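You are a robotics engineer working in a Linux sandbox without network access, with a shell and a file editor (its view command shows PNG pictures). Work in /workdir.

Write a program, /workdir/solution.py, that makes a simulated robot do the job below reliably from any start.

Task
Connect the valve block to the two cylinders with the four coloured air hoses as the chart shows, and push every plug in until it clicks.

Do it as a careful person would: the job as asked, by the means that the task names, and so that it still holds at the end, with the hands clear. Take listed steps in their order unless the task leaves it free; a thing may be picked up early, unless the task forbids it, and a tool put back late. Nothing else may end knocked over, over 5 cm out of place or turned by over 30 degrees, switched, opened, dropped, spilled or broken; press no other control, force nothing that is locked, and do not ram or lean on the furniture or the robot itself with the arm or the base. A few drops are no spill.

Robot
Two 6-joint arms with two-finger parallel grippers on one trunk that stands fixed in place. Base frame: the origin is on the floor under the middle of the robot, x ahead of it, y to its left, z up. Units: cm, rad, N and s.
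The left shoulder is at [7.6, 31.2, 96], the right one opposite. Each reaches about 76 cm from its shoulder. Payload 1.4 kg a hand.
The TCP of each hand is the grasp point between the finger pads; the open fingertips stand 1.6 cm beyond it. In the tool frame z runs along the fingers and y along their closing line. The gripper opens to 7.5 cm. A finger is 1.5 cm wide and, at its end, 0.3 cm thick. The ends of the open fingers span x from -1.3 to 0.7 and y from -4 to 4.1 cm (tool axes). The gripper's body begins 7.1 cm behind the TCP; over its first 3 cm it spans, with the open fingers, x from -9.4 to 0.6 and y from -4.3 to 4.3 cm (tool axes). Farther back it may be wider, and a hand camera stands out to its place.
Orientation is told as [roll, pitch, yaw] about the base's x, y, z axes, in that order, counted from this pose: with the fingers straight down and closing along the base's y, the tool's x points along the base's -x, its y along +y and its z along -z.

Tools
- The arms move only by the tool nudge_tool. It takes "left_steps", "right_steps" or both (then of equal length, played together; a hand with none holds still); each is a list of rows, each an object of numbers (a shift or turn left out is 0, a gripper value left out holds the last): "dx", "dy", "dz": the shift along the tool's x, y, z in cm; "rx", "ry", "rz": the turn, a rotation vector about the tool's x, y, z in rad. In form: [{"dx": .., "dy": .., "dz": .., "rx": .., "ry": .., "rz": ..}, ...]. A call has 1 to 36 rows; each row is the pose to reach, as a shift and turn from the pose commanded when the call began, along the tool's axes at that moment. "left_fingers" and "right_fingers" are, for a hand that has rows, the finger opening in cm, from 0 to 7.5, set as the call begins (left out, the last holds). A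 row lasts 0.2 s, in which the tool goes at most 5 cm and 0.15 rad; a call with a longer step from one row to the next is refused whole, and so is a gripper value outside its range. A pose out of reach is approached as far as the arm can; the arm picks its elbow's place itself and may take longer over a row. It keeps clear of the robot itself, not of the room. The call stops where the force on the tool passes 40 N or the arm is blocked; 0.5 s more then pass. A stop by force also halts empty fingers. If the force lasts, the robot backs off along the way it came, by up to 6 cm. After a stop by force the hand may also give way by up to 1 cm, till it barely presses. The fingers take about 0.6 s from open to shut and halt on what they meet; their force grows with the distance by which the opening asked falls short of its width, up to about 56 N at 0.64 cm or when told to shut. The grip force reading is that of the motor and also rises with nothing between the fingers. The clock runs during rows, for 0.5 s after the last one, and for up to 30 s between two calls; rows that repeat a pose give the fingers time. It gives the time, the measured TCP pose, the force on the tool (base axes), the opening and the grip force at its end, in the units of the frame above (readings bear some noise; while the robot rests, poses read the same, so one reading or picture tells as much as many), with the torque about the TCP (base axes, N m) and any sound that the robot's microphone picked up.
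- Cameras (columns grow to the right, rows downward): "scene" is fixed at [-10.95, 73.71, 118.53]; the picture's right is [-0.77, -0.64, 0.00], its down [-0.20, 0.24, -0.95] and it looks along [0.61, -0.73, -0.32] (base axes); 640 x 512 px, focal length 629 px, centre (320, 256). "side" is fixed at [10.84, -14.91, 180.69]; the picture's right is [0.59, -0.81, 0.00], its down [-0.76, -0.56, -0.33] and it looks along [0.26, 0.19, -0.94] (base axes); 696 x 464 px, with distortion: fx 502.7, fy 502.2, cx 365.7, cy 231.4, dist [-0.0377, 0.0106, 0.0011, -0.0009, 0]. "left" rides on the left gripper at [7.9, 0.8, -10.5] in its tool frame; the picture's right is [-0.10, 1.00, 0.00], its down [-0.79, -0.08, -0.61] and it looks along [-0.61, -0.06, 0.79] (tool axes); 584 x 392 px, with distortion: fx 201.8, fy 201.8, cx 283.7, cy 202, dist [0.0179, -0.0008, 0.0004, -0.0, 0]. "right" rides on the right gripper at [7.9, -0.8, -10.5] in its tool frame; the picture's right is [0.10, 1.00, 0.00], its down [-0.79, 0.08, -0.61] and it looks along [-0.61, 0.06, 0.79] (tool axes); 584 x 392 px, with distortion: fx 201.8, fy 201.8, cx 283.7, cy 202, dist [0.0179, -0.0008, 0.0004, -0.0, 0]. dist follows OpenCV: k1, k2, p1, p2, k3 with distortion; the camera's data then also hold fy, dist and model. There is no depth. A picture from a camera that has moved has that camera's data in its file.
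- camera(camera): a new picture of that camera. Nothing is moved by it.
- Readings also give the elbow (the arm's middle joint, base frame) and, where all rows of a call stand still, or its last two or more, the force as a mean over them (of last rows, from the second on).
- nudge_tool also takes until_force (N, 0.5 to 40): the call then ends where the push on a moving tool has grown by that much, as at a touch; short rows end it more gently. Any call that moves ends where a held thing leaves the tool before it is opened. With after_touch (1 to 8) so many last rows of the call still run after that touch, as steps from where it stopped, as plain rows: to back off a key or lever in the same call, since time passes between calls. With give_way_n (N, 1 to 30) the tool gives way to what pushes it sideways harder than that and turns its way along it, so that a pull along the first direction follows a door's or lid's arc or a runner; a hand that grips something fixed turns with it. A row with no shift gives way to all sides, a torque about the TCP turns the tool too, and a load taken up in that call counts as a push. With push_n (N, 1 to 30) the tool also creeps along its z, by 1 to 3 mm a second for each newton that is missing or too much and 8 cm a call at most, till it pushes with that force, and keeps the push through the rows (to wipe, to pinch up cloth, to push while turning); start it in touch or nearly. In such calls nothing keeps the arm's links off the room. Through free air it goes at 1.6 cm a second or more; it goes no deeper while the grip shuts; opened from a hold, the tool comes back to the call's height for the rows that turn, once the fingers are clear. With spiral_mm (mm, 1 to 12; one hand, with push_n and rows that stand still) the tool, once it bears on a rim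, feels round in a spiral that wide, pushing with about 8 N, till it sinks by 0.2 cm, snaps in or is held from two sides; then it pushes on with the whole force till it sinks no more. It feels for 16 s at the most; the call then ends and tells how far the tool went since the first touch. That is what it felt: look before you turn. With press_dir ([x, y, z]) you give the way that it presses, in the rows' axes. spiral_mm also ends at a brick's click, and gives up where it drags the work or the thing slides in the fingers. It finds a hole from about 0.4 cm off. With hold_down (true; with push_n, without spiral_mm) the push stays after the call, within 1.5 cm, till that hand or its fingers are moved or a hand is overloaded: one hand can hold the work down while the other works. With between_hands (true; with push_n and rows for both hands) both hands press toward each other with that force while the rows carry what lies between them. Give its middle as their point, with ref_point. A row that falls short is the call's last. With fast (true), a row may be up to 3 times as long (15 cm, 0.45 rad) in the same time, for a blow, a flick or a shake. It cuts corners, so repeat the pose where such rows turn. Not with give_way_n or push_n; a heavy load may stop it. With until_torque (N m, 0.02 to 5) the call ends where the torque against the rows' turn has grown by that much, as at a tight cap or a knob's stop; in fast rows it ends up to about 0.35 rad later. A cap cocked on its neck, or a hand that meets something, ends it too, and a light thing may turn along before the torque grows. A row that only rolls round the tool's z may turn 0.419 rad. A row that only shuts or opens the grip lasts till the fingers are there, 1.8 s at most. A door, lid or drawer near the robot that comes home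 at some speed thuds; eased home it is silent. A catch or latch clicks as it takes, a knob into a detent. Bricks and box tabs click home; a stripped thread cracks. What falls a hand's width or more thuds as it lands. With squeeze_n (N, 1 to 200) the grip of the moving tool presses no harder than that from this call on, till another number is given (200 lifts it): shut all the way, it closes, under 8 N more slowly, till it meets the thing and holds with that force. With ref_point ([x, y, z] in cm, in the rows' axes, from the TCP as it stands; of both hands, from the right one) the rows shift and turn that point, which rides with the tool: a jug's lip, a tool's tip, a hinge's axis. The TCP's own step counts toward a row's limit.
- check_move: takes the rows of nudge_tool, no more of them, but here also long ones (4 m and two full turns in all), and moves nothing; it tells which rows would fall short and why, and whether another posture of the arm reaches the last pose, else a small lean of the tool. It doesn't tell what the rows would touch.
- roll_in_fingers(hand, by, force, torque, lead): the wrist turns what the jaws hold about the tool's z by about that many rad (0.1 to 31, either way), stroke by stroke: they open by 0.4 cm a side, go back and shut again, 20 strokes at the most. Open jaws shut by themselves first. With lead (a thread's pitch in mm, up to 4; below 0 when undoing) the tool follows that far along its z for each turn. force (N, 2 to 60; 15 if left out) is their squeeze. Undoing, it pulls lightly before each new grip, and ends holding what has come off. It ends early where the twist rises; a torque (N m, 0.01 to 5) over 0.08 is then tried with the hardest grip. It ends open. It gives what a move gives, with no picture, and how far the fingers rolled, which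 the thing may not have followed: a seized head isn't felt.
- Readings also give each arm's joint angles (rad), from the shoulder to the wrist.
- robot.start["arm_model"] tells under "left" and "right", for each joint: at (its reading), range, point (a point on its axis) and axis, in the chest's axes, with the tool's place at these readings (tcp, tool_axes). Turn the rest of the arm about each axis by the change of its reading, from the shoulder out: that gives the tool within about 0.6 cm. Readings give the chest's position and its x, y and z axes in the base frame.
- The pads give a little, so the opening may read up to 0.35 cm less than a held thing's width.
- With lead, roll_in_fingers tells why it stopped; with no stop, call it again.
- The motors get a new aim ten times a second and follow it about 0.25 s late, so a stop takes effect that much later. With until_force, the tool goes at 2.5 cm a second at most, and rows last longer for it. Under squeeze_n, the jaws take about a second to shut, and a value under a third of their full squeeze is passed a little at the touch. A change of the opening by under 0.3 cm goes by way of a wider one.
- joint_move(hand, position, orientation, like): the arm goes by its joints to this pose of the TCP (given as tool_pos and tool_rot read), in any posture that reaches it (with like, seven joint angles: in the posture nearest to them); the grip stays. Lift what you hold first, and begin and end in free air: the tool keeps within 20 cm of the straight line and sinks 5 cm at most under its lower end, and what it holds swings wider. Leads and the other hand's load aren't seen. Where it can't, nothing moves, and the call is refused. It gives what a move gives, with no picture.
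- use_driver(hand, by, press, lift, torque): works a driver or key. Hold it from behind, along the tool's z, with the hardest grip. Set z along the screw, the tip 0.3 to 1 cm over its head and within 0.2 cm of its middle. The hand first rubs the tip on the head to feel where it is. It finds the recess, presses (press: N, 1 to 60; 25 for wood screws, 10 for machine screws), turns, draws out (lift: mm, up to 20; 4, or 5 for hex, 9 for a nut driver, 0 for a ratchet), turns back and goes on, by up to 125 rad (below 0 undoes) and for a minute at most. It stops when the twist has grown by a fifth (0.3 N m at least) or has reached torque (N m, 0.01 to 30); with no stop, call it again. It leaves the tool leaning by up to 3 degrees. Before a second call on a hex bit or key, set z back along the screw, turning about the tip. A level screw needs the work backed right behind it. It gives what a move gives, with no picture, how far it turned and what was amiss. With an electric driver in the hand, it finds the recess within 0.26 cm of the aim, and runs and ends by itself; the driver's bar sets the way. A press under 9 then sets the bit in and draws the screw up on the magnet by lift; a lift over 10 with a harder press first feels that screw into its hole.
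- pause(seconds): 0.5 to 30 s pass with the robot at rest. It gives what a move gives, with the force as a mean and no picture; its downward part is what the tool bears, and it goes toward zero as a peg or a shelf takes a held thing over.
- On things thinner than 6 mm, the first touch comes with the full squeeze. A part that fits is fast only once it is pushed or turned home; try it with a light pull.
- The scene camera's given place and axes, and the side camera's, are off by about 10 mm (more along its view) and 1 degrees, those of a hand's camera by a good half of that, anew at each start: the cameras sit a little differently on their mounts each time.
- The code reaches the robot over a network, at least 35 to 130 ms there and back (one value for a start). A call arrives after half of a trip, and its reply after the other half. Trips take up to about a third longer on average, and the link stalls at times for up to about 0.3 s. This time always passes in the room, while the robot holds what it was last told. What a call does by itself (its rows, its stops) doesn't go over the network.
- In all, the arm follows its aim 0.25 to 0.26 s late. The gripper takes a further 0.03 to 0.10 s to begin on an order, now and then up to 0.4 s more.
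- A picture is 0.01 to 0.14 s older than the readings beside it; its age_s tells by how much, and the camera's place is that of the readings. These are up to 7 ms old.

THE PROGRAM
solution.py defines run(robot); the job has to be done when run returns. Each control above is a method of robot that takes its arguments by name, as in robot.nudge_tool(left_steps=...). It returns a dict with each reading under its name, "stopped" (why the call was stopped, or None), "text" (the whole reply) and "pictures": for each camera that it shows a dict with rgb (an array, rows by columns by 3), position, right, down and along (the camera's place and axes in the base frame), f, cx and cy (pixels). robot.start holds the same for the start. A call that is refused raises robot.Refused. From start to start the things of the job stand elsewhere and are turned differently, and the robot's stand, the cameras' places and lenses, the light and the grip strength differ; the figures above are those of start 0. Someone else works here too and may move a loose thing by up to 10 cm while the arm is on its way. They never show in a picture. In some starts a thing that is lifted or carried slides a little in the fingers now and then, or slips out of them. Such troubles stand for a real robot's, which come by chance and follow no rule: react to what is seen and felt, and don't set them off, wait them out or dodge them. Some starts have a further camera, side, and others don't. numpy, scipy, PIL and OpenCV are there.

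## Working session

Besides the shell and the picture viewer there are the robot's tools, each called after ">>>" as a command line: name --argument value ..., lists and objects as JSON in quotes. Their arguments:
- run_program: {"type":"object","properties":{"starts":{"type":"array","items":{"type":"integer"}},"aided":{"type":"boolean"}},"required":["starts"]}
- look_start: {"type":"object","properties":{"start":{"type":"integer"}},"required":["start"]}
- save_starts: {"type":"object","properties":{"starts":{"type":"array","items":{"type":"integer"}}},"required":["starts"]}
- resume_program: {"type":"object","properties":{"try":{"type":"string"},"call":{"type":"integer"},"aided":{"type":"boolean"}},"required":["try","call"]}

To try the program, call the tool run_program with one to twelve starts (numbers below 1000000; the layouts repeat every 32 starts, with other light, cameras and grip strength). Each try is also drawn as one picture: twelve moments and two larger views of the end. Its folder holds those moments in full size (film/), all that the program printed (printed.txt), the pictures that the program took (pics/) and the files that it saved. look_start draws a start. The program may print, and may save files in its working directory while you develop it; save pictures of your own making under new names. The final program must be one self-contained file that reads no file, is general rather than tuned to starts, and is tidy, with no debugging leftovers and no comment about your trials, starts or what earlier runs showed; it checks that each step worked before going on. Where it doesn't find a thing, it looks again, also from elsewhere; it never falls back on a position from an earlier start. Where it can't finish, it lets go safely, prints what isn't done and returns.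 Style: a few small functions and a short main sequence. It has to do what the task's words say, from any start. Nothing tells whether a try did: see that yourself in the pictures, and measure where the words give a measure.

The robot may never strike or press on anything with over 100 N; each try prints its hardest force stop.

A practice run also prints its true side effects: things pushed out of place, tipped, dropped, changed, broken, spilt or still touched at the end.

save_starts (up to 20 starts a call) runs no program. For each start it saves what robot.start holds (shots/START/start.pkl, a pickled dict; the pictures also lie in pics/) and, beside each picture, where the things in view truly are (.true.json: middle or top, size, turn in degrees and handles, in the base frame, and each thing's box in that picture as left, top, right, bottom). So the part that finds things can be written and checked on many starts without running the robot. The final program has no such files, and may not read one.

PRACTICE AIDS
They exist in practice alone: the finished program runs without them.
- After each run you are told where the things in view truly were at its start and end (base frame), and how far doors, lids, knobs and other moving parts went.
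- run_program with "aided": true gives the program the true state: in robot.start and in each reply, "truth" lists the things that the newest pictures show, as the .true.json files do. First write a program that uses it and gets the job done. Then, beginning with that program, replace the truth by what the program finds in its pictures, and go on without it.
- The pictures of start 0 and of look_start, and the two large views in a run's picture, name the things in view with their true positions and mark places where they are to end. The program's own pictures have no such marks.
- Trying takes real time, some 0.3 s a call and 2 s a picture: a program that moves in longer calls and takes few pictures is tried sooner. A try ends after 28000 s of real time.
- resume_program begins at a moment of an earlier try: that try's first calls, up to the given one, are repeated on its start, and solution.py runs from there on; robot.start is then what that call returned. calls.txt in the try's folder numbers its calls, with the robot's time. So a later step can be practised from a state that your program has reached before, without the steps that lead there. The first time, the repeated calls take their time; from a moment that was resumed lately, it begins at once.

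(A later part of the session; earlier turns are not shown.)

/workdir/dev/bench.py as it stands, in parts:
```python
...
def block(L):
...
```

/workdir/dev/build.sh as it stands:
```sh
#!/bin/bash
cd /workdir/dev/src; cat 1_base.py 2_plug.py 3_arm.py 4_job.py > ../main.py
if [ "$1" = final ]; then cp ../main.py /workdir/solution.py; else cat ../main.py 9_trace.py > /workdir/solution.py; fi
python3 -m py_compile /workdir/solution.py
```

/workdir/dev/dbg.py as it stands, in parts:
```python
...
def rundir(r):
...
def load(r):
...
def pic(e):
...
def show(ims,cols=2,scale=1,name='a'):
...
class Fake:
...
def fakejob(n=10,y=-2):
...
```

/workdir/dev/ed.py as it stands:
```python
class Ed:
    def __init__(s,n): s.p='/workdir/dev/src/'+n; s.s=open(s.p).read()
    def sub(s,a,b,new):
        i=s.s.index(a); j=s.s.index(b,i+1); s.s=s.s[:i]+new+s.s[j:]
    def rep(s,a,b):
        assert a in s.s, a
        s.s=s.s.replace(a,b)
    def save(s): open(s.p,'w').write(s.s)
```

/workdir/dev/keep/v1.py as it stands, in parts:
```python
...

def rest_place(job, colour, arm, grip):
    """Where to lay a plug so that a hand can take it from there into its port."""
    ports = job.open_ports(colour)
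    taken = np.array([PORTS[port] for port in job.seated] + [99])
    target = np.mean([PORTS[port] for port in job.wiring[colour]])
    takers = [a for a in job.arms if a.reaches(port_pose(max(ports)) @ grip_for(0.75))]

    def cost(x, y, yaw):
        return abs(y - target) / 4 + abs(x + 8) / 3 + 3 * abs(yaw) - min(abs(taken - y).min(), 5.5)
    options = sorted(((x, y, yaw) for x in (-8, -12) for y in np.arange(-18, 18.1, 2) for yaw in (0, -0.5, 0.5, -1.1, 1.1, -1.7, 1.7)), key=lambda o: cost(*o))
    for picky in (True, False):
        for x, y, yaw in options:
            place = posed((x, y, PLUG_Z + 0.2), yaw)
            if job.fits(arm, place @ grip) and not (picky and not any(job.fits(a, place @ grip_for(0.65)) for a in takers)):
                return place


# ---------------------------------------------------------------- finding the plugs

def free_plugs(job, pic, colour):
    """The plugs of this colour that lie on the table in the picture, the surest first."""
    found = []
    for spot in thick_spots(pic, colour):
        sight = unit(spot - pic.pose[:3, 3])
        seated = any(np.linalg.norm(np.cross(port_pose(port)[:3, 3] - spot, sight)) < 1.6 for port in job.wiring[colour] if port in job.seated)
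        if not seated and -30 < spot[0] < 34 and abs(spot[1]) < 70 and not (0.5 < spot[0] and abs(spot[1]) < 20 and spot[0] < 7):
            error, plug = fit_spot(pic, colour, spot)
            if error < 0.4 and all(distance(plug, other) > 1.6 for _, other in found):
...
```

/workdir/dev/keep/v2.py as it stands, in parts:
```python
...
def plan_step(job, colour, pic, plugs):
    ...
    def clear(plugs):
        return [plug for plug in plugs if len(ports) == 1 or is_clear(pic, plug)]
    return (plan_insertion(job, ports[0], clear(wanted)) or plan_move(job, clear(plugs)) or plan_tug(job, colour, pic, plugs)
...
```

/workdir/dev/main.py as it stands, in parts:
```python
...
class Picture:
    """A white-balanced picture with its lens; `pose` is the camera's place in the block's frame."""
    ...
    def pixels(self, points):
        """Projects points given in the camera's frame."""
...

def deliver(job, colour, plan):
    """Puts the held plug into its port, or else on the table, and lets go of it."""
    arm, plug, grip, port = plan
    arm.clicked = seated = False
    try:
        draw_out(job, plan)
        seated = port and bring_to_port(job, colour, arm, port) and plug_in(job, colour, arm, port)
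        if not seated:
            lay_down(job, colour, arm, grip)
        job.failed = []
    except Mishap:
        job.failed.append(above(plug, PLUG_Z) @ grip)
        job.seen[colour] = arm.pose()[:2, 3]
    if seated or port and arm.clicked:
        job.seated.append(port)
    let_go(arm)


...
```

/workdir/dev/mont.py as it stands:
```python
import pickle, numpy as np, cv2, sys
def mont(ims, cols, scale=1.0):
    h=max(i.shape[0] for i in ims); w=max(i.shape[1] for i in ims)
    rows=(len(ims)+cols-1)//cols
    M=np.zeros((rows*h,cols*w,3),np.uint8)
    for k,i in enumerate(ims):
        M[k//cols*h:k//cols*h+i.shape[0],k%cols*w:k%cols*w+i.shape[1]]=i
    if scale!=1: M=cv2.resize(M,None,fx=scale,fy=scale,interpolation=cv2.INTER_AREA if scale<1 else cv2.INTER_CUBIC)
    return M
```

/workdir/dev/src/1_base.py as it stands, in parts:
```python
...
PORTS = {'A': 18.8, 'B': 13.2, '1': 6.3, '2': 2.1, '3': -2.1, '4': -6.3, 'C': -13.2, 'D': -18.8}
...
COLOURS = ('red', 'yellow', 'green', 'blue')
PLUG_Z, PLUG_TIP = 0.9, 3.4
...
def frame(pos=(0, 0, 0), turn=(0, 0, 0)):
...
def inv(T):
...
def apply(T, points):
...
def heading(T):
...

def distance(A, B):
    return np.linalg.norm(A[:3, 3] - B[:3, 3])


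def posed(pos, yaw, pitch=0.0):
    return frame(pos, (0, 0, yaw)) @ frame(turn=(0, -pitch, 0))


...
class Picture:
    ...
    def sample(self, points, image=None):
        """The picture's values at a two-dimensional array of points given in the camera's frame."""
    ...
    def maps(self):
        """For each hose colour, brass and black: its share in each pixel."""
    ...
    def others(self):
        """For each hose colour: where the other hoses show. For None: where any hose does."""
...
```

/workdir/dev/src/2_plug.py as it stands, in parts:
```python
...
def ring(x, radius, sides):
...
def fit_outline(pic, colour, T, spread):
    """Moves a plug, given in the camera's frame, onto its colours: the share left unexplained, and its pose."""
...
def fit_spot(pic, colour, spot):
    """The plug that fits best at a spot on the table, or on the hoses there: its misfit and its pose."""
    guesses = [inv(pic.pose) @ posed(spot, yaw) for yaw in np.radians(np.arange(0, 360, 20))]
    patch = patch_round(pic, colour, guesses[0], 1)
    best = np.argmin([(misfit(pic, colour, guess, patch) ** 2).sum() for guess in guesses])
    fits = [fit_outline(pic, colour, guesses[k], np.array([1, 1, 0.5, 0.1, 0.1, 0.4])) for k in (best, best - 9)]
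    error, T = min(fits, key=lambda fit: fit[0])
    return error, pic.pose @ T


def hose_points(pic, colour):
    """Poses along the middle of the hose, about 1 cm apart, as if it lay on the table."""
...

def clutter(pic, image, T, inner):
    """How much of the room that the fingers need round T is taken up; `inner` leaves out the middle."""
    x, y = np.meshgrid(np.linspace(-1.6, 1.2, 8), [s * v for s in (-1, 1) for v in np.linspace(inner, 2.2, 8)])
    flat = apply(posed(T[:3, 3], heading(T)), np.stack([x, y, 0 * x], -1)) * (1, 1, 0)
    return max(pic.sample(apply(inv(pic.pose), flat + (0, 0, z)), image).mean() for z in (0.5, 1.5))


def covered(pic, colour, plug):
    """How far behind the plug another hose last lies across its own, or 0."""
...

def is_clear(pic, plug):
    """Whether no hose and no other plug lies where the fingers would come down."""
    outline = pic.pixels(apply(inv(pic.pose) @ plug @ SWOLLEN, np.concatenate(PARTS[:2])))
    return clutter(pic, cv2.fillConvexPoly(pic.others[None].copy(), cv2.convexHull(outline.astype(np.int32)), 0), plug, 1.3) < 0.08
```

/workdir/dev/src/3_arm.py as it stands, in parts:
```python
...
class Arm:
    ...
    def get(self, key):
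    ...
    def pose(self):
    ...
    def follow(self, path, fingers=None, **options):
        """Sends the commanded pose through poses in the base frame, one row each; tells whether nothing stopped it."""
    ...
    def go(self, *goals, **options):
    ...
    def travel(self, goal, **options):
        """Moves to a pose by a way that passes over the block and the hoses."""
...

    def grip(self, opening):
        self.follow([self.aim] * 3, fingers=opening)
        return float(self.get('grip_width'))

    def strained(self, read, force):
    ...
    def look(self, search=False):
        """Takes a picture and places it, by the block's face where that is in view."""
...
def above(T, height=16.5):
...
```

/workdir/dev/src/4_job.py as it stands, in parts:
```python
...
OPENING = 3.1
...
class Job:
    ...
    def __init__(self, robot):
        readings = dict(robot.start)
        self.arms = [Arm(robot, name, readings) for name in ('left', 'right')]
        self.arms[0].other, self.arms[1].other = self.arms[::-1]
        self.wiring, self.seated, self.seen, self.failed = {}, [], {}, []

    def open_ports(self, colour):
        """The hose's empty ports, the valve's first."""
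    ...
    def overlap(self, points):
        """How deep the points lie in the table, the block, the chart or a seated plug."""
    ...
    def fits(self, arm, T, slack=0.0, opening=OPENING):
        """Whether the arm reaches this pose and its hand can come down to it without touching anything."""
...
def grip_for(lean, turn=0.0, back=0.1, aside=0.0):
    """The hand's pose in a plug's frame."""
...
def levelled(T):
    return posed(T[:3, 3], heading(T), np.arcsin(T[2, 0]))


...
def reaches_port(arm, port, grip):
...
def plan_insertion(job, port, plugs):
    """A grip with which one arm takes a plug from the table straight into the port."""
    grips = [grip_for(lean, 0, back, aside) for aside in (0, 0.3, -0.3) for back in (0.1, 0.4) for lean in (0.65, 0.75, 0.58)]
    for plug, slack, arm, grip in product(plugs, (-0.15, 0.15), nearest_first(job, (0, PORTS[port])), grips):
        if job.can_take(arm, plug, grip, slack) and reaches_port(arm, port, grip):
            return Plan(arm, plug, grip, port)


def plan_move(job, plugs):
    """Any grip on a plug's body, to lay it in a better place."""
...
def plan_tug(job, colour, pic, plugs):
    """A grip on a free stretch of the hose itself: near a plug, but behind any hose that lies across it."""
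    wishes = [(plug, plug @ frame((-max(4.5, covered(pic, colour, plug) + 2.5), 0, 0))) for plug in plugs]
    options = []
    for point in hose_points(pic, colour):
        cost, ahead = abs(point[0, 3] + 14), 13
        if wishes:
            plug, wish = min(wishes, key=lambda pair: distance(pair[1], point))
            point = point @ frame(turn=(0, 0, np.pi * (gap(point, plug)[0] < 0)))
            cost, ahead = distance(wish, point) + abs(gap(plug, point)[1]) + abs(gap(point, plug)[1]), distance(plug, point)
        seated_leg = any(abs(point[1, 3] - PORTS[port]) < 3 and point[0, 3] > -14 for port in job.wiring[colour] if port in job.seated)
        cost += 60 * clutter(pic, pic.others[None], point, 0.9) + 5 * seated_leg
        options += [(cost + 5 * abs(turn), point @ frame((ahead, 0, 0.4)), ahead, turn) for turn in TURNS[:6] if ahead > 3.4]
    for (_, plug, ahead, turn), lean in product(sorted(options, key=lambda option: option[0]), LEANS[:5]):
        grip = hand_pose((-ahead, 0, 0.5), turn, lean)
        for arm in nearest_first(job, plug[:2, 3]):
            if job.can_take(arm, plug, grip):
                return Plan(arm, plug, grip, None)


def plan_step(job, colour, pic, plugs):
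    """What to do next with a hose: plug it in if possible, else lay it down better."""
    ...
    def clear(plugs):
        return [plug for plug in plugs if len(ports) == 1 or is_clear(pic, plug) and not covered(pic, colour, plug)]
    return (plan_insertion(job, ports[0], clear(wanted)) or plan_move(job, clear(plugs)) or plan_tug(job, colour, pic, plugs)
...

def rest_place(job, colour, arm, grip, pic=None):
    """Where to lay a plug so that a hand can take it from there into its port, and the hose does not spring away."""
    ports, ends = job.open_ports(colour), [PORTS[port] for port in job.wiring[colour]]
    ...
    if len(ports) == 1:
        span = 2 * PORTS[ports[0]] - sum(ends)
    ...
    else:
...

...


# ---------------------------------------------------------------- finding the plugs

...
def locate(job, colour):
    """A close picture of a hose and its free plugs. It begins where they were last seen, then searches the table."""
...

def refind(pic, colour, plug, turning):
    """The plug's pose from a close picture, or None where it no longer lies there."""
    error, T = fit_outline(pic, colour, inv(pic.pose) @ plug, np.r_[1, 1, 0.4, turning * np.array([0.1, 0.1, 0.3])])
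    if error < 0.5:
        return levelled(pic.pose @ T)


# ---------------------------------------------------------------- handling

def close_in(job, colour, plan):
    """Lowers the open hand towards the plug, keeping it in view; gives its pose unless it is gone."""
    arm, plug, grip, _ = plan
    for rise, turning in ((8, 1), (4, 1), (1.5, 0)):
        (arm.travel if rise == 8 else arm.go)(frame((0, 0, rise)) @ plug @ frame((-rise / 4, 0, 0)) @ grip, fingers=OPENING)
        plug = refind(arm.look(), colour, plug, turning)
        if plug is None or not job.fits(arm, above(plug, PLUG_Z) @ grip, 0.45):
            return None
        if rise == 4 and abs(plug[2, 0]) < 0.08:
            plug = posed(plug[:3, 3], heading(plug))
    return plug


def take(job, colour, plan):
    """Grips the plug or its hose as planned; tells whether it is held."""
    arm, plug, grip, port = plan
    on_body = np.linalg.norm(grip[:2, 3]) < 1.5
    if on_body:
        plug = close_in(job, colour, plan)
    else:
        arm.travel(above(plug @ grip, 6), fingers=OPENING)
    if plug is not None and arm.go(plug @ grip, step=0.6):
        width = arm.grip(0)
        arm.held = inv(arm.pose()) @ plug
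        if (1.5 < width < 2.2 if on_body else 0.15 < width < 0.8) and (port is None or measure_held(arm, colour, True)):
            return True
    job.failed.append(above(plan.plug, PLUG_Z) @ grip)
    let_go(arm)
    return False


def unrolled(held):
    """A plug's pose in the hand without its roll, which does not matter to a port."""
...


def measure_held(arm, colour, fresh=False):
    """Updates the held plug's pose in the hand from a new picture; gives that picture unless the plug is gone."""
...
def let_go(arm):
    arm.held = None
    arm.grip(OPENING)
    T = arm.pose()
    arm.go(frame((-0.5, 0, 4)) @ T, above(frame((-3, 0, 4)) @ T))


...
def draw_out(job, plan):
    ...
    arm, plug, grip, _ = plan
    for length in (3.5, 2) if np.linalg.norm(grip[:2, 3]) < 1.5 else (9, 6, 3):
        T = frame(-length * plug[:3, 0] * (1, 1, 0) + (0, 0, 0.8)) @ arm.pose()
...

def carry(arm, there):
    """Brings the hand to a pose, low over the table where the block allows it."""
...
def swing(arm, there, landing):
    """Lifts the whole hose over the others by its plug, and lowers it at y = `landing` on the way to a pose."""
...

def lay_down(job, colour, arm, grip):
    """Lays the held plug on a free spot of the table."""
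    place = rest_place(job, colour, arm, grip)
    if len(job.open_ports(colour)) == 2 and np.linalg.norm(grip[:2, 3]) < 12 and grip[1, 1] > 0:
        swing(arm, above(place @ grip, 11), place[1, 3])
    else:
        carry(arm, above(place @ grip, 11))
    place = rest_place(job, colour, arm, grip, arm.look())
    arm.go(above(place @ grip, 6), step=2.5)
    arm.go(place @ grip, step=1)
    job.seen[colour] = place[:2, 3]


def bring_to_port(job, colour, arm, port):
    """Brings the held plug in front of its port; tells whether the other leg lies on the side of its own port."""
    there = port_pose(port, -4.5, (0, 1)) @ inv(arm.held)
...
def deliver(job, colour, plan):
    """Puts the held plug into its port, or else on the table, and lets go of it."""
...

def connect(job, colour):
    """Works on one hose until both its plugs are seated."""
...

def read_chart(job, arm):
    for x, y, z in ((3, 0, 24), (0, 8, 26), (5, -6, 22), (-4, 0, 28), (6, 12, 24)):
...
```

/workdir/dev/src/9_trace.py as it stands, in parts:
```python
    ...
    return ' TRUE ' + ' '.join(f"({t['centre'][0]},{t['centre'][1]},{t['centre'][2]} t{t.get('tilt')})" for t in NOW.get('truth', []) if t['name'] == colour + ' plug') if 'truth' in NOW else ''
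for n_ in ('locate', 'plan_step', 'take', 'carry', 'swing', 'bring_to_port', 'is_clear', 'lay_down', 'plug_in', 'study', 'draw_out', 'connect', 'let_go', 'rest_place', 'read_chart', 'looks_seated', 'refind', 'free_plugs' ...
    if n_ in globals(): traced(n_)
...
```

```bash
cd /workdir/dev; python3 - <<'E'
from ed import Ed
e=Ed('1_base.py')
e.rep('''def distance(A, B):''','''def pitch(T):
    return np.arcsin(T[2, 0])


def distance(A, B):''')
e.rep('''def posed(pos, yaw, pitch=0.0):
    return frame(pos, (0, 0, yaw)) @ frame(turn=(0, -pitch, 0))''','''def posed(pos, yaw, tilt=0.0):
    return frame(pos, (0, 0, yaw)) @ frame(turn=(0, -tilt, 0))''')
e.save()
e=Ed('2_plug.py')
e.rep("np.array([1, 1, 0.5, 0.1, 0.1, 0.4])","np.array([1, 1, 0.5, 0.1, 0.06, 0.4])")
e.sub("def clutter(pic, image, T, inner):","def is_clear",'''def clutter(pic, image, T, inner=0.0, outer=2.2, behind=1.6):
    """The share of the table round T that is taken up, on both sides from `inner` to `outer`."""
    x, y = np.meshgrid(np.arange(-behind, 1.3, 0.3), [s * v for s in (-1, 1) for v in np.linspace(inner, outer, 12)])
    flat = apply(posed((*T[:2, 3], 0), heading(T)), np.stack([x, y, 0 * x], -1))
    return max(pic.sample(apply(inv(pic.pose), flat + (0, 0, z)), image).mean() for z in (0.5, 1.5))


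def lies_across(pic, upper, lower):
    """Whether one hose hides a short stretch of another that runs on beyond it."""
    line = np.outer(np.arange(0, 3.5, 0.1), (1, 0, 0))
    points = np.array([apply(inv(pic.pose) @ T, way * line) for T in hose_points(pic, lower) for way in (-1, 1)])
    if not len(points):
        return False
    own, over = (pic.sample(points, pic.maps[colour]) > 0.5 for colour in (lower, upper))
    beyond = own & (np.cumsum(over, axis=1) > 2)
    return np.sum((beyond.sum(1) > 4) & ((own | over).mean(1) > 0.8)) >= 2


''')
e.save()
e=Ed('3_arm.py')
e.rep('''    def grip(self, opening):
        self.follow([self.aim] * 3, fingers=opening)
        return float(self.get('grip_width'))
''','''    def grip(self):
        """Shuts the fingers softly, then squeezes with all their force; gives the width of what they hold."""
        self.follow([self.aim], fingers=0, squeeze_n=6)
        self.follow([self.aim], squeeze_n=200)
        return float(self.get('grip_width'))
''')
e.save()
e=Ed('4_job.py')
e.rep("self.wiring, self.seated, self.seen, self.failed = {}, [], {}, []","self.wiring, self.seated, self.seen, self.failed = {}, [], {}, []\n        self.colour = self.picture = None")
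e.rep("posed(T[:3, 3], heading(T), np.arcsin(T[2, 0]))","posed(T[:3, 3], heading(T), pitch(T))")
e.rep("for lean in (0.65, 0.75, 0.58)]","for lean in (0.65, 0.75, 0.58)]\n    grips += [grip_for(lean, 0, 0.2) for lean in (0.85, 0.95)]")
e.rep('''near a plug, but behind any hose that lies across it."""
    wishes = [(plug, plug @ frame((-max(4.5, covered(pic, colour, plug) + 2.5), 0, 0))) for plug in plugs]
''','''as near to a plug as may be."""
    wishes = [(plug, plug @ frame((-4.5, 0, 0))) for plug in plugs]
''')
e.rep(" or is_clear(pic, plug) and not covered(pic, colour, plug)]"," or is_clear(pic, plug)]")
e.sub("def rest_place(","# ---------------------------------------------------------------- finding",'''def rest_place(job, colour, arm, grip):
    """A free spot from where a hand can take the plug into its port, and where the hose does not spring away."""
    ports, ends = job.open_ports(colour), [PORTS[port] for port in job.wiring[colour]]
    takers = [taker for taker in job.arms if reaches_port(taker, ports[0], grip_for(0.75))]
    shifts, room = np.arange(-12, 12.1, 1.5), (3.2, 1.6)
    if len(ports) == 1:
        span = 2 * PORTS[ports[0]] - sum(ends)
        target = -3.2 - 0.2 * abs(span), PORTS[ports[0]] - 0.37 * span
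    elif arm in takers or colour != job.colour:
        target, shifts, room = (-4, 31 * arm.side), arm.side * np.arange(-2, 23, 2), (9, 20)
    else:
        target = -8, np.mean(ends)
    places = [posed((target[0] + dx, target[1] + dy, PLUG_Z + 0.2), yaw)
              for dx in (0, -3, 4, 8) for dy in shifts for yaw in (0, -0.5, 0.5, -1.1, 1.1, -1.7, 1.7)]

    def cost(place):
        crowded = clutter(job.picture, job.picture.others[colour], place, 0, *room)
        return np.hypot(*(place[:2, 3] - target)) + 8 * abs(heading(place)) + (30 + 20 * room[1]) * crowded
    places = [place for place in sorted(places, key=cost)
              if (place @ grip)[0, 3] > -19 and job.overlap(apply(place, ring(4, 1, 6) * [1, 2, 1])) < 0]
    for picky, place in product((True, False), places):
        if job.fits(arm, place @ grip) and (not picky or any(job.fits(taker, place @ grip_for(0.65)) for taker in takers)):
            return place
    return posed((*(arm.pose() @ inv(grip))[:2, 3], PLUG_Z + 0.2), heading(arm.pose() @ inv(grip)))


''')
e.sub("def refind(pic, colour, plug, turning):","def unrolled",'''def refind(pic, colour, plug, turning):
    """The plug's pose from a close picture, or None where it no longer lies there."""
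    error, T = fit_outline(pic, colour, inv(pic.pose) @ plug, np.r_[1, 1, 0.7, turning * np.array([0.2, 0.15, 0.3])])
    if error < 0.7:
        return levelled(pic.pose @ T)


# ---------------------------------------------------------------- handling

def lever(grip):
    """How far from the plug's middle a grip lies."""
    return np.linalg.norm(grip[:2, 3])


def stance(plan, plug):
    """The hand's pose for a plug that is now seen better; it leans no less than planned, to stay clear of the block."""
    return above(posed(plug[:3, 3], heading(plug), max(pitch(plug), pitch(plan.plug))), PLUG_Z) @ plan.grip


def close_in(job, colour, plan):
    """Lowers the open hand towards the plug, keeping it in view; gives its pose unless it is gone."""
    arm, plug = plan.arm, plan.plug
    for rise, turning in ((8, 1), (4, 1), (1.5, 0)):
        T = frame(rise * ((0, 0, 1) - plug[:3, 0] / 4)) @ stance(plan, plug)
        (arm.travel if rise == 8 else arm.go)(T, fingers=OPENING)
        plug = refind(arm.look(), colour, plug, turning)
        if plug is None or not job.fits(arm, stance(plan, plug), 0.45):
            return None
        if rise == 4 and abs(pitch(plug)) < 0.08:
            plug = posed(plug[:3, 3], heading(plug))
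    return plug


def take(job, colour, plan):
    """Grips the plug or its hose as planned; tells whether it is held."""
    arm, plug, grip, port = plan
    if lever(grip) < 1.5:
        plug, widths = close_in(job, colour, plan), (1.5, 2.2)
    else:
        arm.travel(above(plug @ grip, 6), fingers=OPENING)
        widths = 0.15, 0.8
    if plug is not None and arm.go(stance(plan, plug), step=0.4):
        width = arm.grip()
        arm.held = inv(arm.pose()) @ plug
        if widths[0] < width < widths[1] and (port is None or measure_held(arm, colour, True)):
            return True
    job.failed.append(above(plan.plug, PLUG_Z) @ grip)
    let_go(arm)
    return False


''')
e.rep("    arm.grip(OPENING)\n","    arm.follow([arm.aim] * 3, fingers=OPENING)\n")
e.rep("(3.5, 2) if np.linalg.norm(grip[:2, 3]) < 1.5 else","(3.5, 2) if lever(grip) < 1.5 else")
e.sub("def lay_down(","def bring_to_port",'''def lay_down(job, colour, arm, grip):
    """Lays the held plug on a free spot. A hose held far from its plug is kept low, as the plug's weight would kink it."""
    there = rest_place(job, colour, arm, grip) @ grip
    if lever(grip) < 6:
        if len(job.open_ports(colour)) == 2 and grip[1, 1] > 0:
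            swing(arm, above(there, 6), there[1, 3])
        else:
            carry(arm, above(there, 6))
        arm.go(there, step=1)
    elif max(arm.pose()[0, 3], there[0, 3]) < -1:
        arm.go(above(arm.pose(), 6), above(there, 6), there, step=1.2)
    job.seen[colour] = (arm.pose() @ inv(grip))[:2, 3]


''')
e.sub("def connect(job, colour):","def read_chart",'''def set_aside(job, colour):
    """Lifts a loose hose off the one that lies under it."""
    job.picture, plugs = locate(job, colour)
    plan = plan_move(job, [plug for plug in plugs if is_clear(job.picture, plug)]) or plan_move(job, plugs)
    if plan and take(job, colour, plan):
        deliver(job, colour, plan)


def connect(job, colour):
    """Works on one hose until both its plugs are seated."""
    job.colour, job.failed = colour, []
    loose = 2 * [other for other in COLOURS if other != colour and len(job.open_ports(other)) == 2]
    for _ in range(16):
        if not job.open_ports(colour):
            return
        job.picture, plugs = locate(job, colour)
        if not job.picture:
            return
        upper = next((other for other in loose if lies_across(job.picture, other, colour)), None)
        if upper:
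            loose.remove(upper)
            job.seen.setdefault(upper, job.seen.get(colour, np.zeros(2)))
            set_aside(job, upper)
            continue
        plan = plan_step(job, colour, job.picture, plugs)
        if not plan:
            return
        if take(job, colour, plan):
            deliver(job, colour, plan)


''')
e.save()
e=Ed('9_trace.py')
e.rep("'free_plugs', 'inspect')","'free_plugs', 'inspect', 'set_aside')")
e.save()
E
./build.sh; cat > q.py <<'E'
from dbg import *
import re
for r in [(20,10),(20,1),(21,22),(22,26),(22,6),(22,16),(22,3),(23,6),(23,23),(23,16),(23,21)]:
    L=load(r); out=[]; done=set()
    for line in open(rundir(r)+'/trace.txt'):
        m=re.search(r'locate +(\w+) -> \[pic(\d+)',line)
        if m and m[1] not in done:
            done.add(m[1]); p=pic(L[int(m[2])])
            out+= [f'{u}>{m[1]}@{m[2]}' for u in COLOURS if u!=m[1] and lies_across(p,u,m[1])]
            out+= [f'({m[1]}>{u})' for u in COLOURS if u!=m[1] and lies_across(p,m[1],u)]
    print(r,out)
E
python3 q.py
```

```text
(20, 10) []
(20, 1) []
(21, 22) []
(22, 26) []
(22, 6) []
(22, 16) ['red>blue@34', '(blue>red)']
(22, 3) []
(23, 6) []
(23, 23) ['red>blue@41']
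(23, 16) ['red>blue@34', '(blue>red)']
(23, 21) []
```

```bash
cd /workdir/dev; cat > q.py <<'E'
from dbg import *
import re
ims=[]
for r,c in [((23,6),'blue'),((22,3),'blue'),((23,23),'blue'),((23,21),'yellow')]:
    L=load(r)
    for line in open(rundir(r)+'/trace.txt'):
        m=re.search(r'locate +(\w+) -> \[pic(\d+)',line)
        if m and m[1]==c:
            e=L[int(m[2])]; p=pic(e); im=cv2.imread(e['file'])
            for T in hose_points(p,c if c=='blue' else 'green'):
                q=p.pixels(apply(inv(p.pose)@T,[(0,0,0),(.6,0,0)])).astype(int); cv2.line(im,tuple(q[0]),tuple(q[1]),(255,255,255),1)
            ims.append(im[::-1,::-1][100:,100:500]); break
show(ims,2,1.8)
E
python3 q.py
```

```text
(no output)
```

View /workdir/dev/out/a.png

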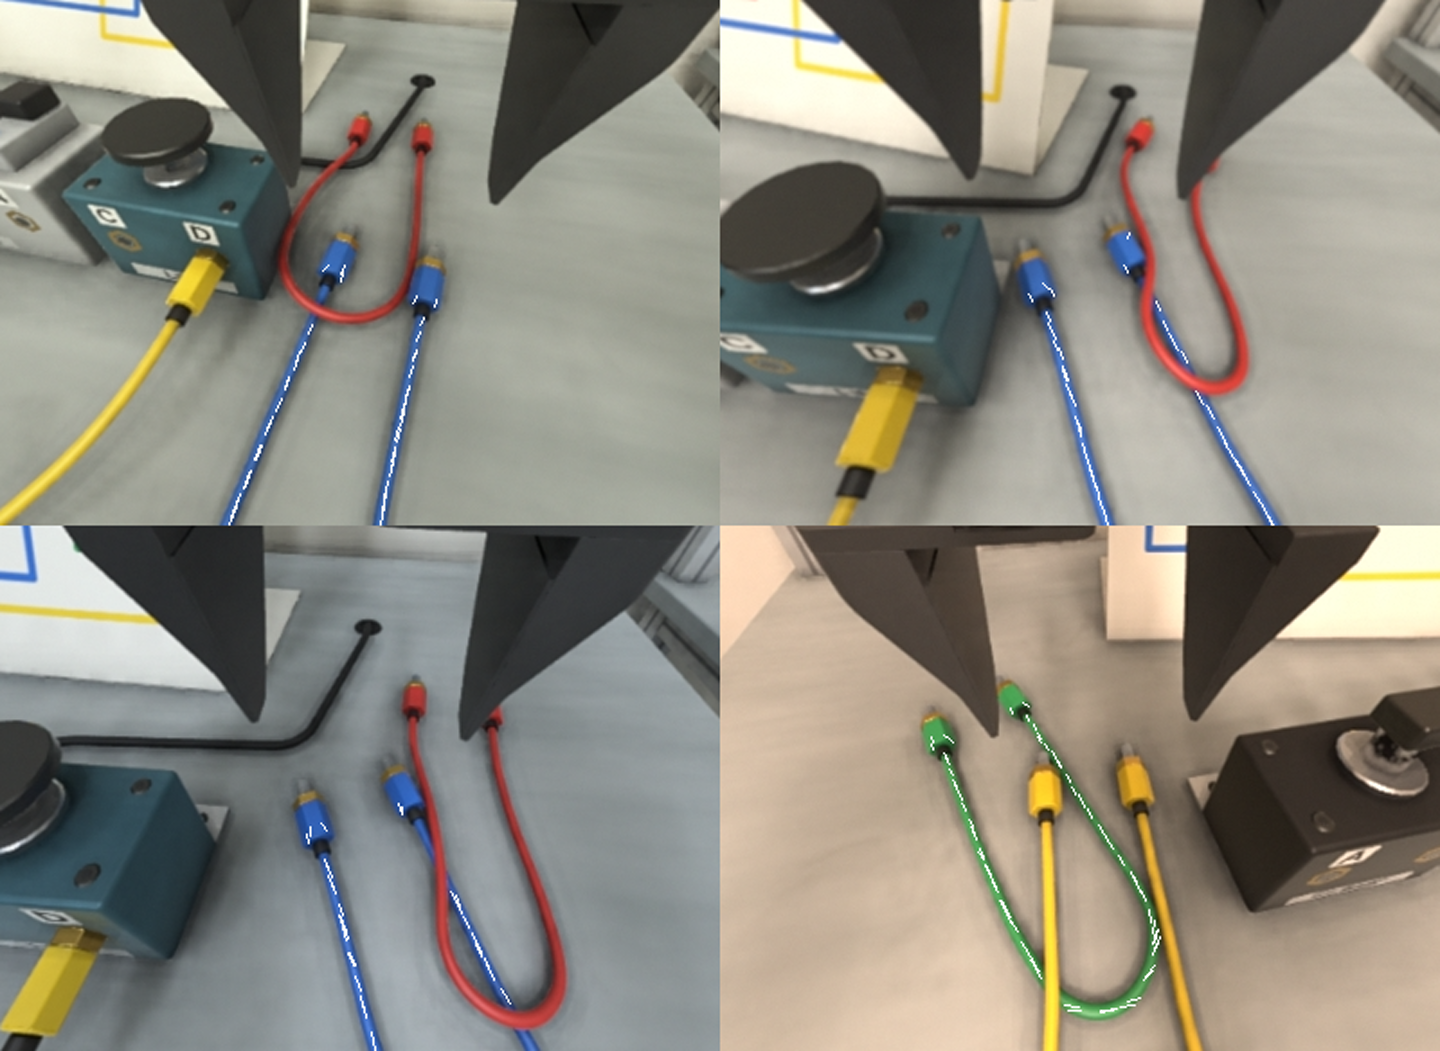

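```bash
cd /workdir/dev; cat > q.py <<'E'
from dbg import *
import re
def count(pic, upper, lower):
    line = np.outer(np.arange(-2, 2.1, 0.1), (1, 0, 0))
    points = np.array([apply(inv(pic.pose) @ T, line) for T in hose_points(pic, lower)])
    if not len(points): return 0
    own, over = (pic.sample(points, pic.maps[colour]) > 0.5 for colour in (lower, upper))
    between = over & (np.cumsum(own, axis=1) > 1) & (np.cumsum(own[:, ::-1], axis=1)[:, ::-1] > 1)
    return int(np.sum(between.sum(1) > 2))
for r in [(20,10),(20,1),(21,22),(22,26),(22,6),(22,16),(22,3),(23,6),(23,23),(23,16),(23,21)]:
    L=load(r); out=[]; done=set()
    for line in open(rundir(r)+'/trace.txt'):
        m=re.search(r'locate +(\w+) -> \[pic(\d+)',line)
        if m and m[1] not in done:
            done.add(m[1]); p=pic(L[int(m[2])])
            for u in COLOURS:
                if u not in done:
                    a,b=count(p,u,m[1]),count(p,m[1],u)
                    if a or b: out.append(f'{u}>{m[1]}:{a} rev:{b}')
    print(r,out)
E
python3 q.py
```

```text
(20, 10) []
(20, 1) []
(21, 22) ['red>blue:0 rev:1']
(22, 26) []
(22, 6) []
(22, 16) ['red>blue:8 rev:1']
(22, 3) []
(23, 6) []
(23, 23) ['red>blue:2 rev:0']
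(23, 16) ['red>blue:10 rev:1']
(23, 21) []
```

```bash
cd /workdir/dev; cat > q.py <<'E'
from dbg import *
import re
for r,c,up,lo in [((22,3),'blue','red','blue'),((23,6),'blue','red','blue'),((23,21),'yellow','yellow','green')]:
    L=load(r)
    for line in open(rundir(r)+'/trace.txt'):
        m=re.search(r'locate +(\w+) -> \[pic(\d+)',line)
        if m and m[1]==c:
            p=pic(L[int(m[2])]); print(r)
            line = np.outer(np.arange(-3, 3.1, 0.1), (1, 0, 0))
            points = np.array([apply(inv(p.pose) @ T, line) for T in hose_points(p, lo)])
            own, over = (p.sample(points, p.maps[colour]) > 0.5 for colour in (lo, up))
            for a,b in [x for x in zip(own,over) if x[1].any()][:8]: print(''.join('X' if y else 'o' if x else '.' for x,y in zip(a,b)))
            break
E
python3 q.py
```

```text
(22, 3)
..oooooooooooooooooooooooooooooooooooooooooooooooo...XXXXXXX.
...oooooooooooooooooooooooooooooooooooooooooooooooo...XXXXXXX
oooooooooooooooooooooooooooooooooooooooo...XXXXXXXX....oooooo
oooooooooooooooooooooooooooooooooo....XXXXXXXXXXX............
...............XXXXXXXX....ooooooooooooooooooooooooooooooooo.
ooooooo...XXXXXXXX....oooooooooooooooooooooooooooooooooo.....
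ooooo...XXXXXXXX....oooooooooooooooooooooooooooooooooo......X
ooo...XXXXXXXX....oooooooooooooooooooooooooooooooooo......XXX
(23, 6)
oooooooooooooooooooooooooooooooooooooooooooooooooooooooooo..X
oooooooooooooooooooooooooooooooooooooooooooooooooooo..XXXXX..
ooooooooooooooooooooooooooooooooooooooooo...XXXX...oooooooooo
..XXXXXX....................oooooooooooooooooooooooooooooooo.
XXXX..................ooooooooooooooooooooooooooooooo........
...XXXXXXX................oooooooooooooooooooooooooooooo.....
(23, 21)
...........oooooooooooooooooooooooooooo........XXXXXXX.......
..........oooooooooooooooooooooooooooo...............XXXXXX..
X........................ooooooooooooooooooooooooooo...XX...X
.XX.........oooooooooooooooooooooooooo..................XXXXX
...XX....X............ooooooooooooooooooooooooooo............
....XX...XX............oooooooooooooooooooooooooooo..........
...........oooooooooooooooooooooooooo...XX...XX..............
...........oooooooooooooooooooooooooo.......XX...............
```

```bash
cd /workdir/dev; python3 - <<'E'
from ed import Ed
e=Ed('2_plug.py')
e.sub("def lies_across(","def is_clear",'''def lies_across(pic, upper, lower):
    """Whether one hose hides a short stretch of another that runs on beyond it."""
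    line = np.outer(np.arange(-3.5, 3.5, 0.1), (1, 0, 0))
    for T in hose_points(pic, lower):
        own, over = (pic.sample(apply(inv(pic.pose) @ T, line)[None], pic.maps[colour])[0] > 0.5 for colour in (lower, upper))
        if np.sum(over & (own.cumsum() > 2) & (own.cumsum() < own.sum() - 2)) > 2:
            return True
    return False


''')
e.save()
E
./build.sh; cat > q.py <<'E'
from dbg import *
import re
for r in [(20,10),(20,1),(21,22),(22,26),(22,6),(22,16),(22,3),(23,6),(23,23),(23,16),(23,21)]:
    L=load(r); out=[]; done=set()
    for line in open(rundir(r)+'/trace.txt'):
        m=re.search(r'locate +(\w+) -> \[pic(\d+)',line)
        if m and m[1] not in done:
            done.add(m[1]); p=pic(L[int(m[2])])
            out+= [f'{u}>{m[1]}@{m[2]}' for u in COLOURS if u not in done and lies_across(p,u,m[1])]
            out+= [f'({m[1]}>{u})' for u in COLOURS if u not in done and lies_across(p,m[1],u)]
    print(r,out)
import time
for r,k,y in (((23,6),34,8),((23,16),34,-2),((23,23),41,-2),((22,3),34,-2)):
    j=fakejob(r[1],y); j.picture=pic(load(r)[k]); j.colour='blue'; t=time.time()
    T=rest_place(j,'red',j.arms[1],grip_for(.65)); print(r,T[:3,3],heading(T),time.time()-t)
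    j.colour='blue';T=rest_place(j,'blue',j.arms[1],grip_for(.65)); print(r,'blue',T[:3,3],heading(T))
E
python3 q.py
```

```text
(20, 10) []
(20, 1) []
(21, 22) ['(blue>red)']
(22, 26) []
(22, 6) ['red>blue@39']
(22, 16) ['red>blue@34', '(blue>red)']
(22, 3) ['red>blue@34']
(23, 6) ['red>blue@34']
(23, 23) ['red>blue@41']
(23, 16) ['red>blue@34', '(blue>red)']
(23, 21) []
(23, 6) [ -7.  -35.    1.1] 0.0 0.48700380325317383
(23, 6) blue [ -4.  -31.    1.1] 0.0
(23, 16) [ -4.  -31.    1.1] 0.0 0.4482386112213135
(23, 16) blue [ -4.  -31.    1.1] 0.0
(23, 23) [ -4.  -31.    1.1] 0.0 0.34226059913635254
(23, 23) blue [ -4.  -31.    1.1] 0.0
(22, 3) [ -4.  -31.    1.1] 0.0 0.3210163116455078
(22, 3) blue [ -4.  -31.    1.1] 0.0
```

```bash
cd /workdir/dev; cat > q.py <<'E'
from dbg import *
ims=[]
for n in (6,21):
    s=Fake(n).start; tot=0;w=0
    X,Y=np.meshgrid(np.arange(110,0,-.25),np.arange(100,-100,-.25),indexing='ij'); P=np.stack([X,Y,0*X+74],-1)
    for c in ('left','right'):
        p=Picture(s['pictures'][c]); q=apply(inv(p.read),P); im=p.sample(q)*(q[...,2:]>5)*((Y>0)==(c=='left'))[...,None]; tot=tot+im
    im=np.clip(tot*170,0,255).astype(np.uint8)[...,::-1].copy()
    for y in range(-80,81,20): cv2.putText(im,str(y),(int((100-y)*4)-10,20),0,.4,(0,0,255)); cv2.line(im,(int((100-y)*4),25),(int((100-y)*4),440),(0,0,255),1)
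    for x in range(20,101,20): cv2.putText(im,str(x),(2,int((110-x)*4)),0,.4,(0,0,255))
    ims.append(im)
show(ims,1,1)
E
python3 q.py
```

```text
(no output)
```

View /workdir/dev/out/a.png

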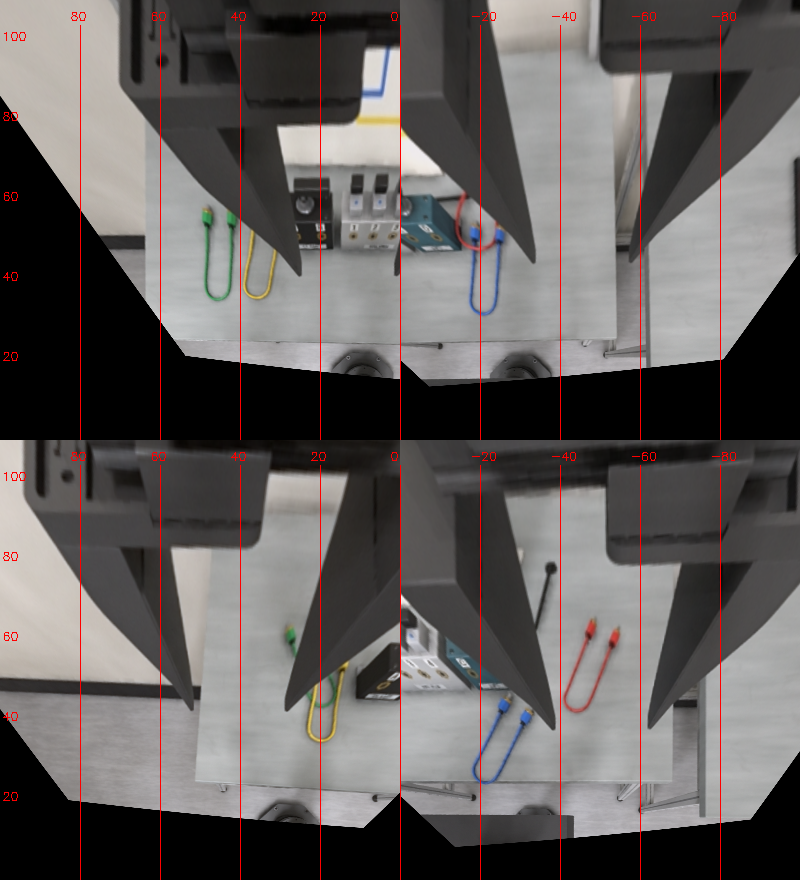

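```bash
cd /workdir/dev; python3 - <<'E'
from ed import Ed
e=Ed('4_job.py')
e.rep("self.colour = self.picture = None","self.picture = None")
e.sub("def rest_place(","    places = [place for place in sorted",'''def rest_place(job, colour, arm, grip, target):
    """A free spot from where a hand can take the plug into its port, and where the hose does not spring away."""
    ports, ends = job.open_ports(colour), [PORTS[port] for port in job.wiring[colour]]
    takers = [taker for taker in job.arms if reaches_port(taker, ports[0], grip_for(0.75))]
    if len(ports) == 1:
        span = 2 * PORTS[ports[0]] - sum(ends)
        target = -3.2 - 0.2 * abs(span), PORTS[ports[0]] - 0.37 * span
    elif not target:
        target = (-4, 31 * arm.side) if arm in takers else (-8, np.mean(ends))
    places = [posed((target[0] + dx, target[1] + dy, PLUG_Z + 0.2), yaw)
              for dx in (0, -3, 4, 8) for dy in np.arange(-12, 12.1, 1.5) for yaw in (0, -0.5, 0.5, -1.1, 1.1, -1.7, 1.7)]

    def cost(place):
        crowded = clutter(job.picture, job.picture.others[colour], place, 0, 3.2)
        return np.hypot(*(place[:2, 3] - target)) + 8 * abs(heading(place)) + 50 * crowded
''')
e.rep('''              if (place @ grip)[0, 3] > -19 and job''','''              if (place @ grip)[0, 3] > -19 and abs(place[1, 3]) < 50 and job''')
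e.rep("def lay_down(job, colour, arm, grip):","def lay_down(job, colour, arm, grip, target):")
e.rep("rest_place(job, colour, arm, grip) @ grip","rest_place(job, colour, arm, grip, target) @ grip")
e.rep("def deliver(job, colour, plan):","def deliver(job, colour, plan, target=None):")
e.rep("            lay_down(job, colour, arm, grip)\n","            lay_down(job, colour, arm, grip, target)\n")
e.sub("def set_aside(","def connect",'''def set_aside(job, colour, lower):
    """Lifts a loose hose off the one that lies under it at the place `lower`, and lays it down beside that one."""
    job.seen.setdefault(colour, lower)
    job.picture, plugs = locate(job, colour)
    outer_first = sorted(plugs, key=lambda plug: -abs(plug[1, 3]))
    plan = plan_move(job, [plug for plug in outer_first if is_clear(job.picture, plug)]) or plan_move(job, outer_first)
    if plan and take(job, colour, plan):
        outer = len(plugs) == 2 and plan.plug is outer_first[0]
        deliver(job, colour, plan, (-4, np.sign(lower[1]) * ((42 if abs(lower[1]) < 37 else 24) + 6 * outer)))


''')
e.rep("    job.colour, job.failed = colour, []\n","    job.failed = []\n")
e.rep('''            job.seen.setdefault(upper, job.seen.get(colour, np.zeros(2)))
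            set_aside(job, upper)
''','''            set_aside(job, upper, job.seen[colour])
''')
e.rep("        upper = next((other for other in loose if lies_across(job.picture, other, colour)), None)","        upper = next((other for other in loose if plugs and lies_across(job.picture, other, colour)), None)")
e.save()
e=Ed('2_plug.py')
e.rep("def clutter(pic, image, T, inner=0.0, outer=2.2, behind=1.6):","def clutter(pic, image, T, inner, outer=2.2):")
e.rep("np.arange(-behind, 1.3, 0.3)","np.linspace(-1.6, 1.2, 8)")
e.rep("np.linspace(inner, outer, 12)","np.linspace(inner, outer, 10)")
e.save()
E
./build.sh; python3 -m pyflakes main.py 2>/dev/null | head; sed -n '/^def plan_tug/,/^def plan_step/p' main.py
```

```text
def plan_tug(job, colour, pic, plugs):
    """A grip on a free stretch of the hose itself: as near to a plug as may be."""
    wishes = [(plug, plug @ frame((-4.5, 0, 0))) for plug in plugs]
    options = []
    for point in hose_points(pic, colour):
        cost, ahead = abs(point[0, 3] + 14), 13
        if wishes:
            plug, wish = min(wishes, key=lambda pair: distance(pair[1], point))
            point = point @ frame(turn=(0, 0, np.pi * (gap(point, plug)[0] < 0)))
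            cost, ahead = distance(wish, point) + abs(gap(plug, point)[1]) + abs(gap(point, plug)[1]), distance(plug, point)
        seated_leg = any(abs(point[1, 3] - PORTS[port]) < 3 and point[0, 3] > -14 for port in job.wiring[colour] if port in job.seated)
        cost += 60 * clutter(pic, pic.others[None], point, 0.9) + 5 * seated_leg
        options += [(cost + 5 * abs(turn), point @ frame((ahead, 0, 0.4)), ahead, turn) for turn in TURNS[:6] if ahead > 3.4]
    for (_, plug, ahead, turn), lean in product(sorted(options, key=lambda option: option[0]), LEANS[:5]):
        grip = hand_pose((-ahead, 0, 0.5), turn, lean)
        for arm in nearest_first(job, plug[:2, 3]):
            if job.can_take(arm, plug, grip):
                return Plan(arm, plug, grip, None)


def plan_step(job, colour, pic, plugs):
```

>>> run_program --starts '[6,23,16,3]' --aided true

```text
start 6: the program ran to its end; ended at 492 s after 297 calls; force stops 0; side effects: none; picture: runs/028_start6/film.png
truly, at the start (base frame, cm): red air hose middle [55.2, -18.1, 75.1]; red plug middle [66.8, -15.6, 74.9], turned -176.0 degrees; red plug middle [66.9, -21.8, 74.9], turned 21.0 degrees; yellow air hose middle [44.0, 37.1, 74.4]; yellow plug middle [56.3, 38.1, 74.9], turned -10.0 degrees; yellow plug middle [55.2, 32.0, 74.9], turned -7.0 degrees; blue air hose middle [40.0, -19.0, 74.4]; blue plug middle [52.1, -17.2, 74.9], turned -4.0 degrees; blue plug middle [51.4, -23.4, 74.9], turned -3.0 degrees; green air hose middle [43.7, 47.9, 74.4]; green plug middle [55.7, 50.3, 74.9], turned -4.0 degrees; green plug middle [55.4, 44.1, 74.9], turned -2.0 degrees
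truly, at the end (base frame, cm): red air hose middle [35.3, 18.6, 77.2]; red plug middle [46.9, 21.2, 78.5], turned -65.0 degrees; red plug middle [46.9, 14.3, 78.5], turned -84.0 degrees; yellow air hose middle [36.3, -0.4, 76.4]; yellow plug middle [46.9, 10.1, 78.5], turned -8.0 degrees; yellow plug middle [46.9, -10.8, 78.5], turned -37.0 degrees; blue air hose middle [36.2, 16.3, 76.8]; blue plug middle [46.9, 26.8, 78.5], turned -81.0 degrees; blue plug middle [46.9, 5.9, 78.5], turned 46.0 degrees; green air hose middle [35.2, -1.8, 76.5]; green plug middle [46.9, 1.7, 78.5], turned -29.0 degrees; green plug middle [46.9, -5.2, 78.5], turned 98.0 degrees
All eight plugs clicked home.
real 577 cpu 50

start 23: the program ran to its end; ended at 1098 s after 649 calls; force stops 0; side effects: none; picture: runs/028_start23/film.png
truly, at the start (base frame, cm): red air hose middle [55.3, -39.1, 74.8]; red plug middle [67.4, -35.8, 74.9], turned 21.0 degrees; red plug middle [66.9, -41.9, 74.9], turned 17.0 degrees; yellow air hose middle [55.0, 19.4, 74.9]; yellow plug middle [60.9, 16.7, 74.9], turned -168.0 degrees; yellow plug middle [62.1, 10.7, 74.9], turned 9.0 degrees; blue air hose middle [46.4, -36.6, 74.4]; blue plug middle [55.9, -28.8, 74.9], turned 23.0 degrees; blue plug middle [58.4, -34.4, 74.9], turned 26.0 degrees; green air hose middle [37.9, 46.8, 74.4]; green plug middle [49.9, 44.2, 74.9], turned -27.0 degrees; green plug middle [47.1, 38.7, 74.9], turned -25.0 degrees
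truly, at the end (base frame, cm): red air hose middle [35.2, 6.7, 77.5]; red plug middle [46.9, 11.2, 78.5], turned -93.0 degrees; red plug middle [46.9, 4.3, 78.5], turned -34.0 degrees; yellow air hose middle [37.9, -8.5, 76.7]; yellow plug middle [46.9, 0.0, 78.5], turned -62.0 degrees; yellow plug middle [46.9, -20.8, 78.5], turned -79.0 degrees; blue air hose middle [36.2, 6.3, 77.1]; blue plug middle [46.9, 16.8, 78.5], turned 49.0 degrees; blue plug middle [46.9, -4.1, 78.5], turned 87.0 degrees; green air hose middle [35.3, -12.3, 76.5]; green plug middle [46.9, -8.3, 78.5], turned -40.0 degrees; green plug middle [46.9, -15.2, 78.5], turned 72.0 degrees
All eight plugs clicked home.
real 1267 cpu 87

start 16: the program ran to its end; ended at 528 s after 312 calls; force stops 0; side effects: none; picture: runs/028_start16/film.png
truly, at the start (base frame, cm): red air hose middle [48.3, -34.4, 74.8]; red plug middle [59.0, -38.0, 75.2], turned 171.0 degrees; red plug middle [56.3, -42.9, 74.9], turned -133.0 degrees; yellow air hose middle [41.3, 22.2, 74.4]; yellow plug middle [51.9, 28.3, 74.9], turned 15.0 degrees; yellow plug middle [53.5, 22.3, 74.9], turned 18.0 degrees; blue air hose middle [45.7, -35.3, 74.9]; blue plug middle [54.6, -26.8, 74.9], turned -159.0 degrees; blue plug middle [57.3, -31.7, 74.9], turned -149.0 degrees; green air hose middle [32.2, 41.4, 74.4]; green plug middle [44.5, 42.3, 74.9], turned -10.0 degrees; green plug middle [43.3, 36.2, 74.9], turned -10.0 degrees
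truly, at the end (base frame, cm): red air hose middle [36.4, 8.4, 79.8]; red plug middle [46.9, 11.2, 78.5], turned -90.0 degrees; red plug middle [46.8, 4.3, 78.5], turned -90.0 degrees; yellow air hose middle [36.3, -10.3, 76.4]; yellow plug middle [46.9, 0.1, 78.5], turned 37.0 degrees; yellow plug middle [46.9, -20.8, 78.5], turned 78.0 degrees; blue air hose middle [36.2, 6.3, 77.0]; blue plug middle [46.9, 16.8, 78.5], turned 86.0 degrees; blue plug middle [46.9, -4.1, 78.5], turned 73.0 degrees; green air hose middle [35.2, -11.7, 76.5]; green plug middle [46.9, -8.3, 78.5], turned -12.0 degrees; green plug middle [46.9, -15.2, 78.5], turned -63.0 degrees
All eight plugs clicked home.
real 625 cpu 57

start 3: the program ran to its end; ended at 592 s after 354 calls; force stops 0; side effects: none; picture: runs/028_start3/film.png
truly, at the start (base frame, cm): red air hose middle [57.9, -39.0, 74.9]; red plug middle [70.6, -37.5, 74.9], turned 15.0 degrees; red plug middle [68.2, -43.3, 74.9], turned -106.0 degrees; yellow air hose middle [46.3, 24.1, 74.4]; yellow plug middle [58.6, 22.0, 74.9], turned -17.0 degrees; yellow plug middle [55.7, 16.5, 74.9], turned -10.0 degrees; blue air hose middle [45.7, -37.7, 74.4]; blue plug middle [55.2, -29.9, 74.9], turned 23.0 degrees; blue plug middle [57.8, -35.6, 74.9], turned 1.0 degrees; green air hose middle [51.2, 33.3, 74.4]; green plug middle [63.3, 34.4, 74.9], turned -23.0 degrees; green plug middle [62.6, 28.2, 74.9], turned -16.0 degrees
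truly, at the end (base frame, cm): red air hose middle [35.7, 0.0, 77.7]; red plug middle [46.9, 6.2, 78.5], turned -92.0 degrees; red plug middle [46.9, -0.7, 78.5], turned -81.0 degrees; yellow air hose middle [36.3, -15.4, 76.3]; yellow plug middle [46.9, -4.9, 78.5], turned -34.0 degrees; yellow plug middle [46.9, -25.8, 78.5], turned 57.0 degrees; blue air hose middle [36.2, 1.3, 76.6]; blue plug middle [46.9, 11.8, 78.5], turned 69.0 degrees; blue plug middle [46.9, -9.1, 78.5], turned 43.0 degrees; green air hose middle [35.2, -16.8, 76.5]; green plug middle [46.9, -13.3, 78.5], turned 30.0 degrees; green plug middle [46.9, -20.2, 78.5], turned 112.0 degrees
All eight plugs clicked home.
real 668 cpu 59
```

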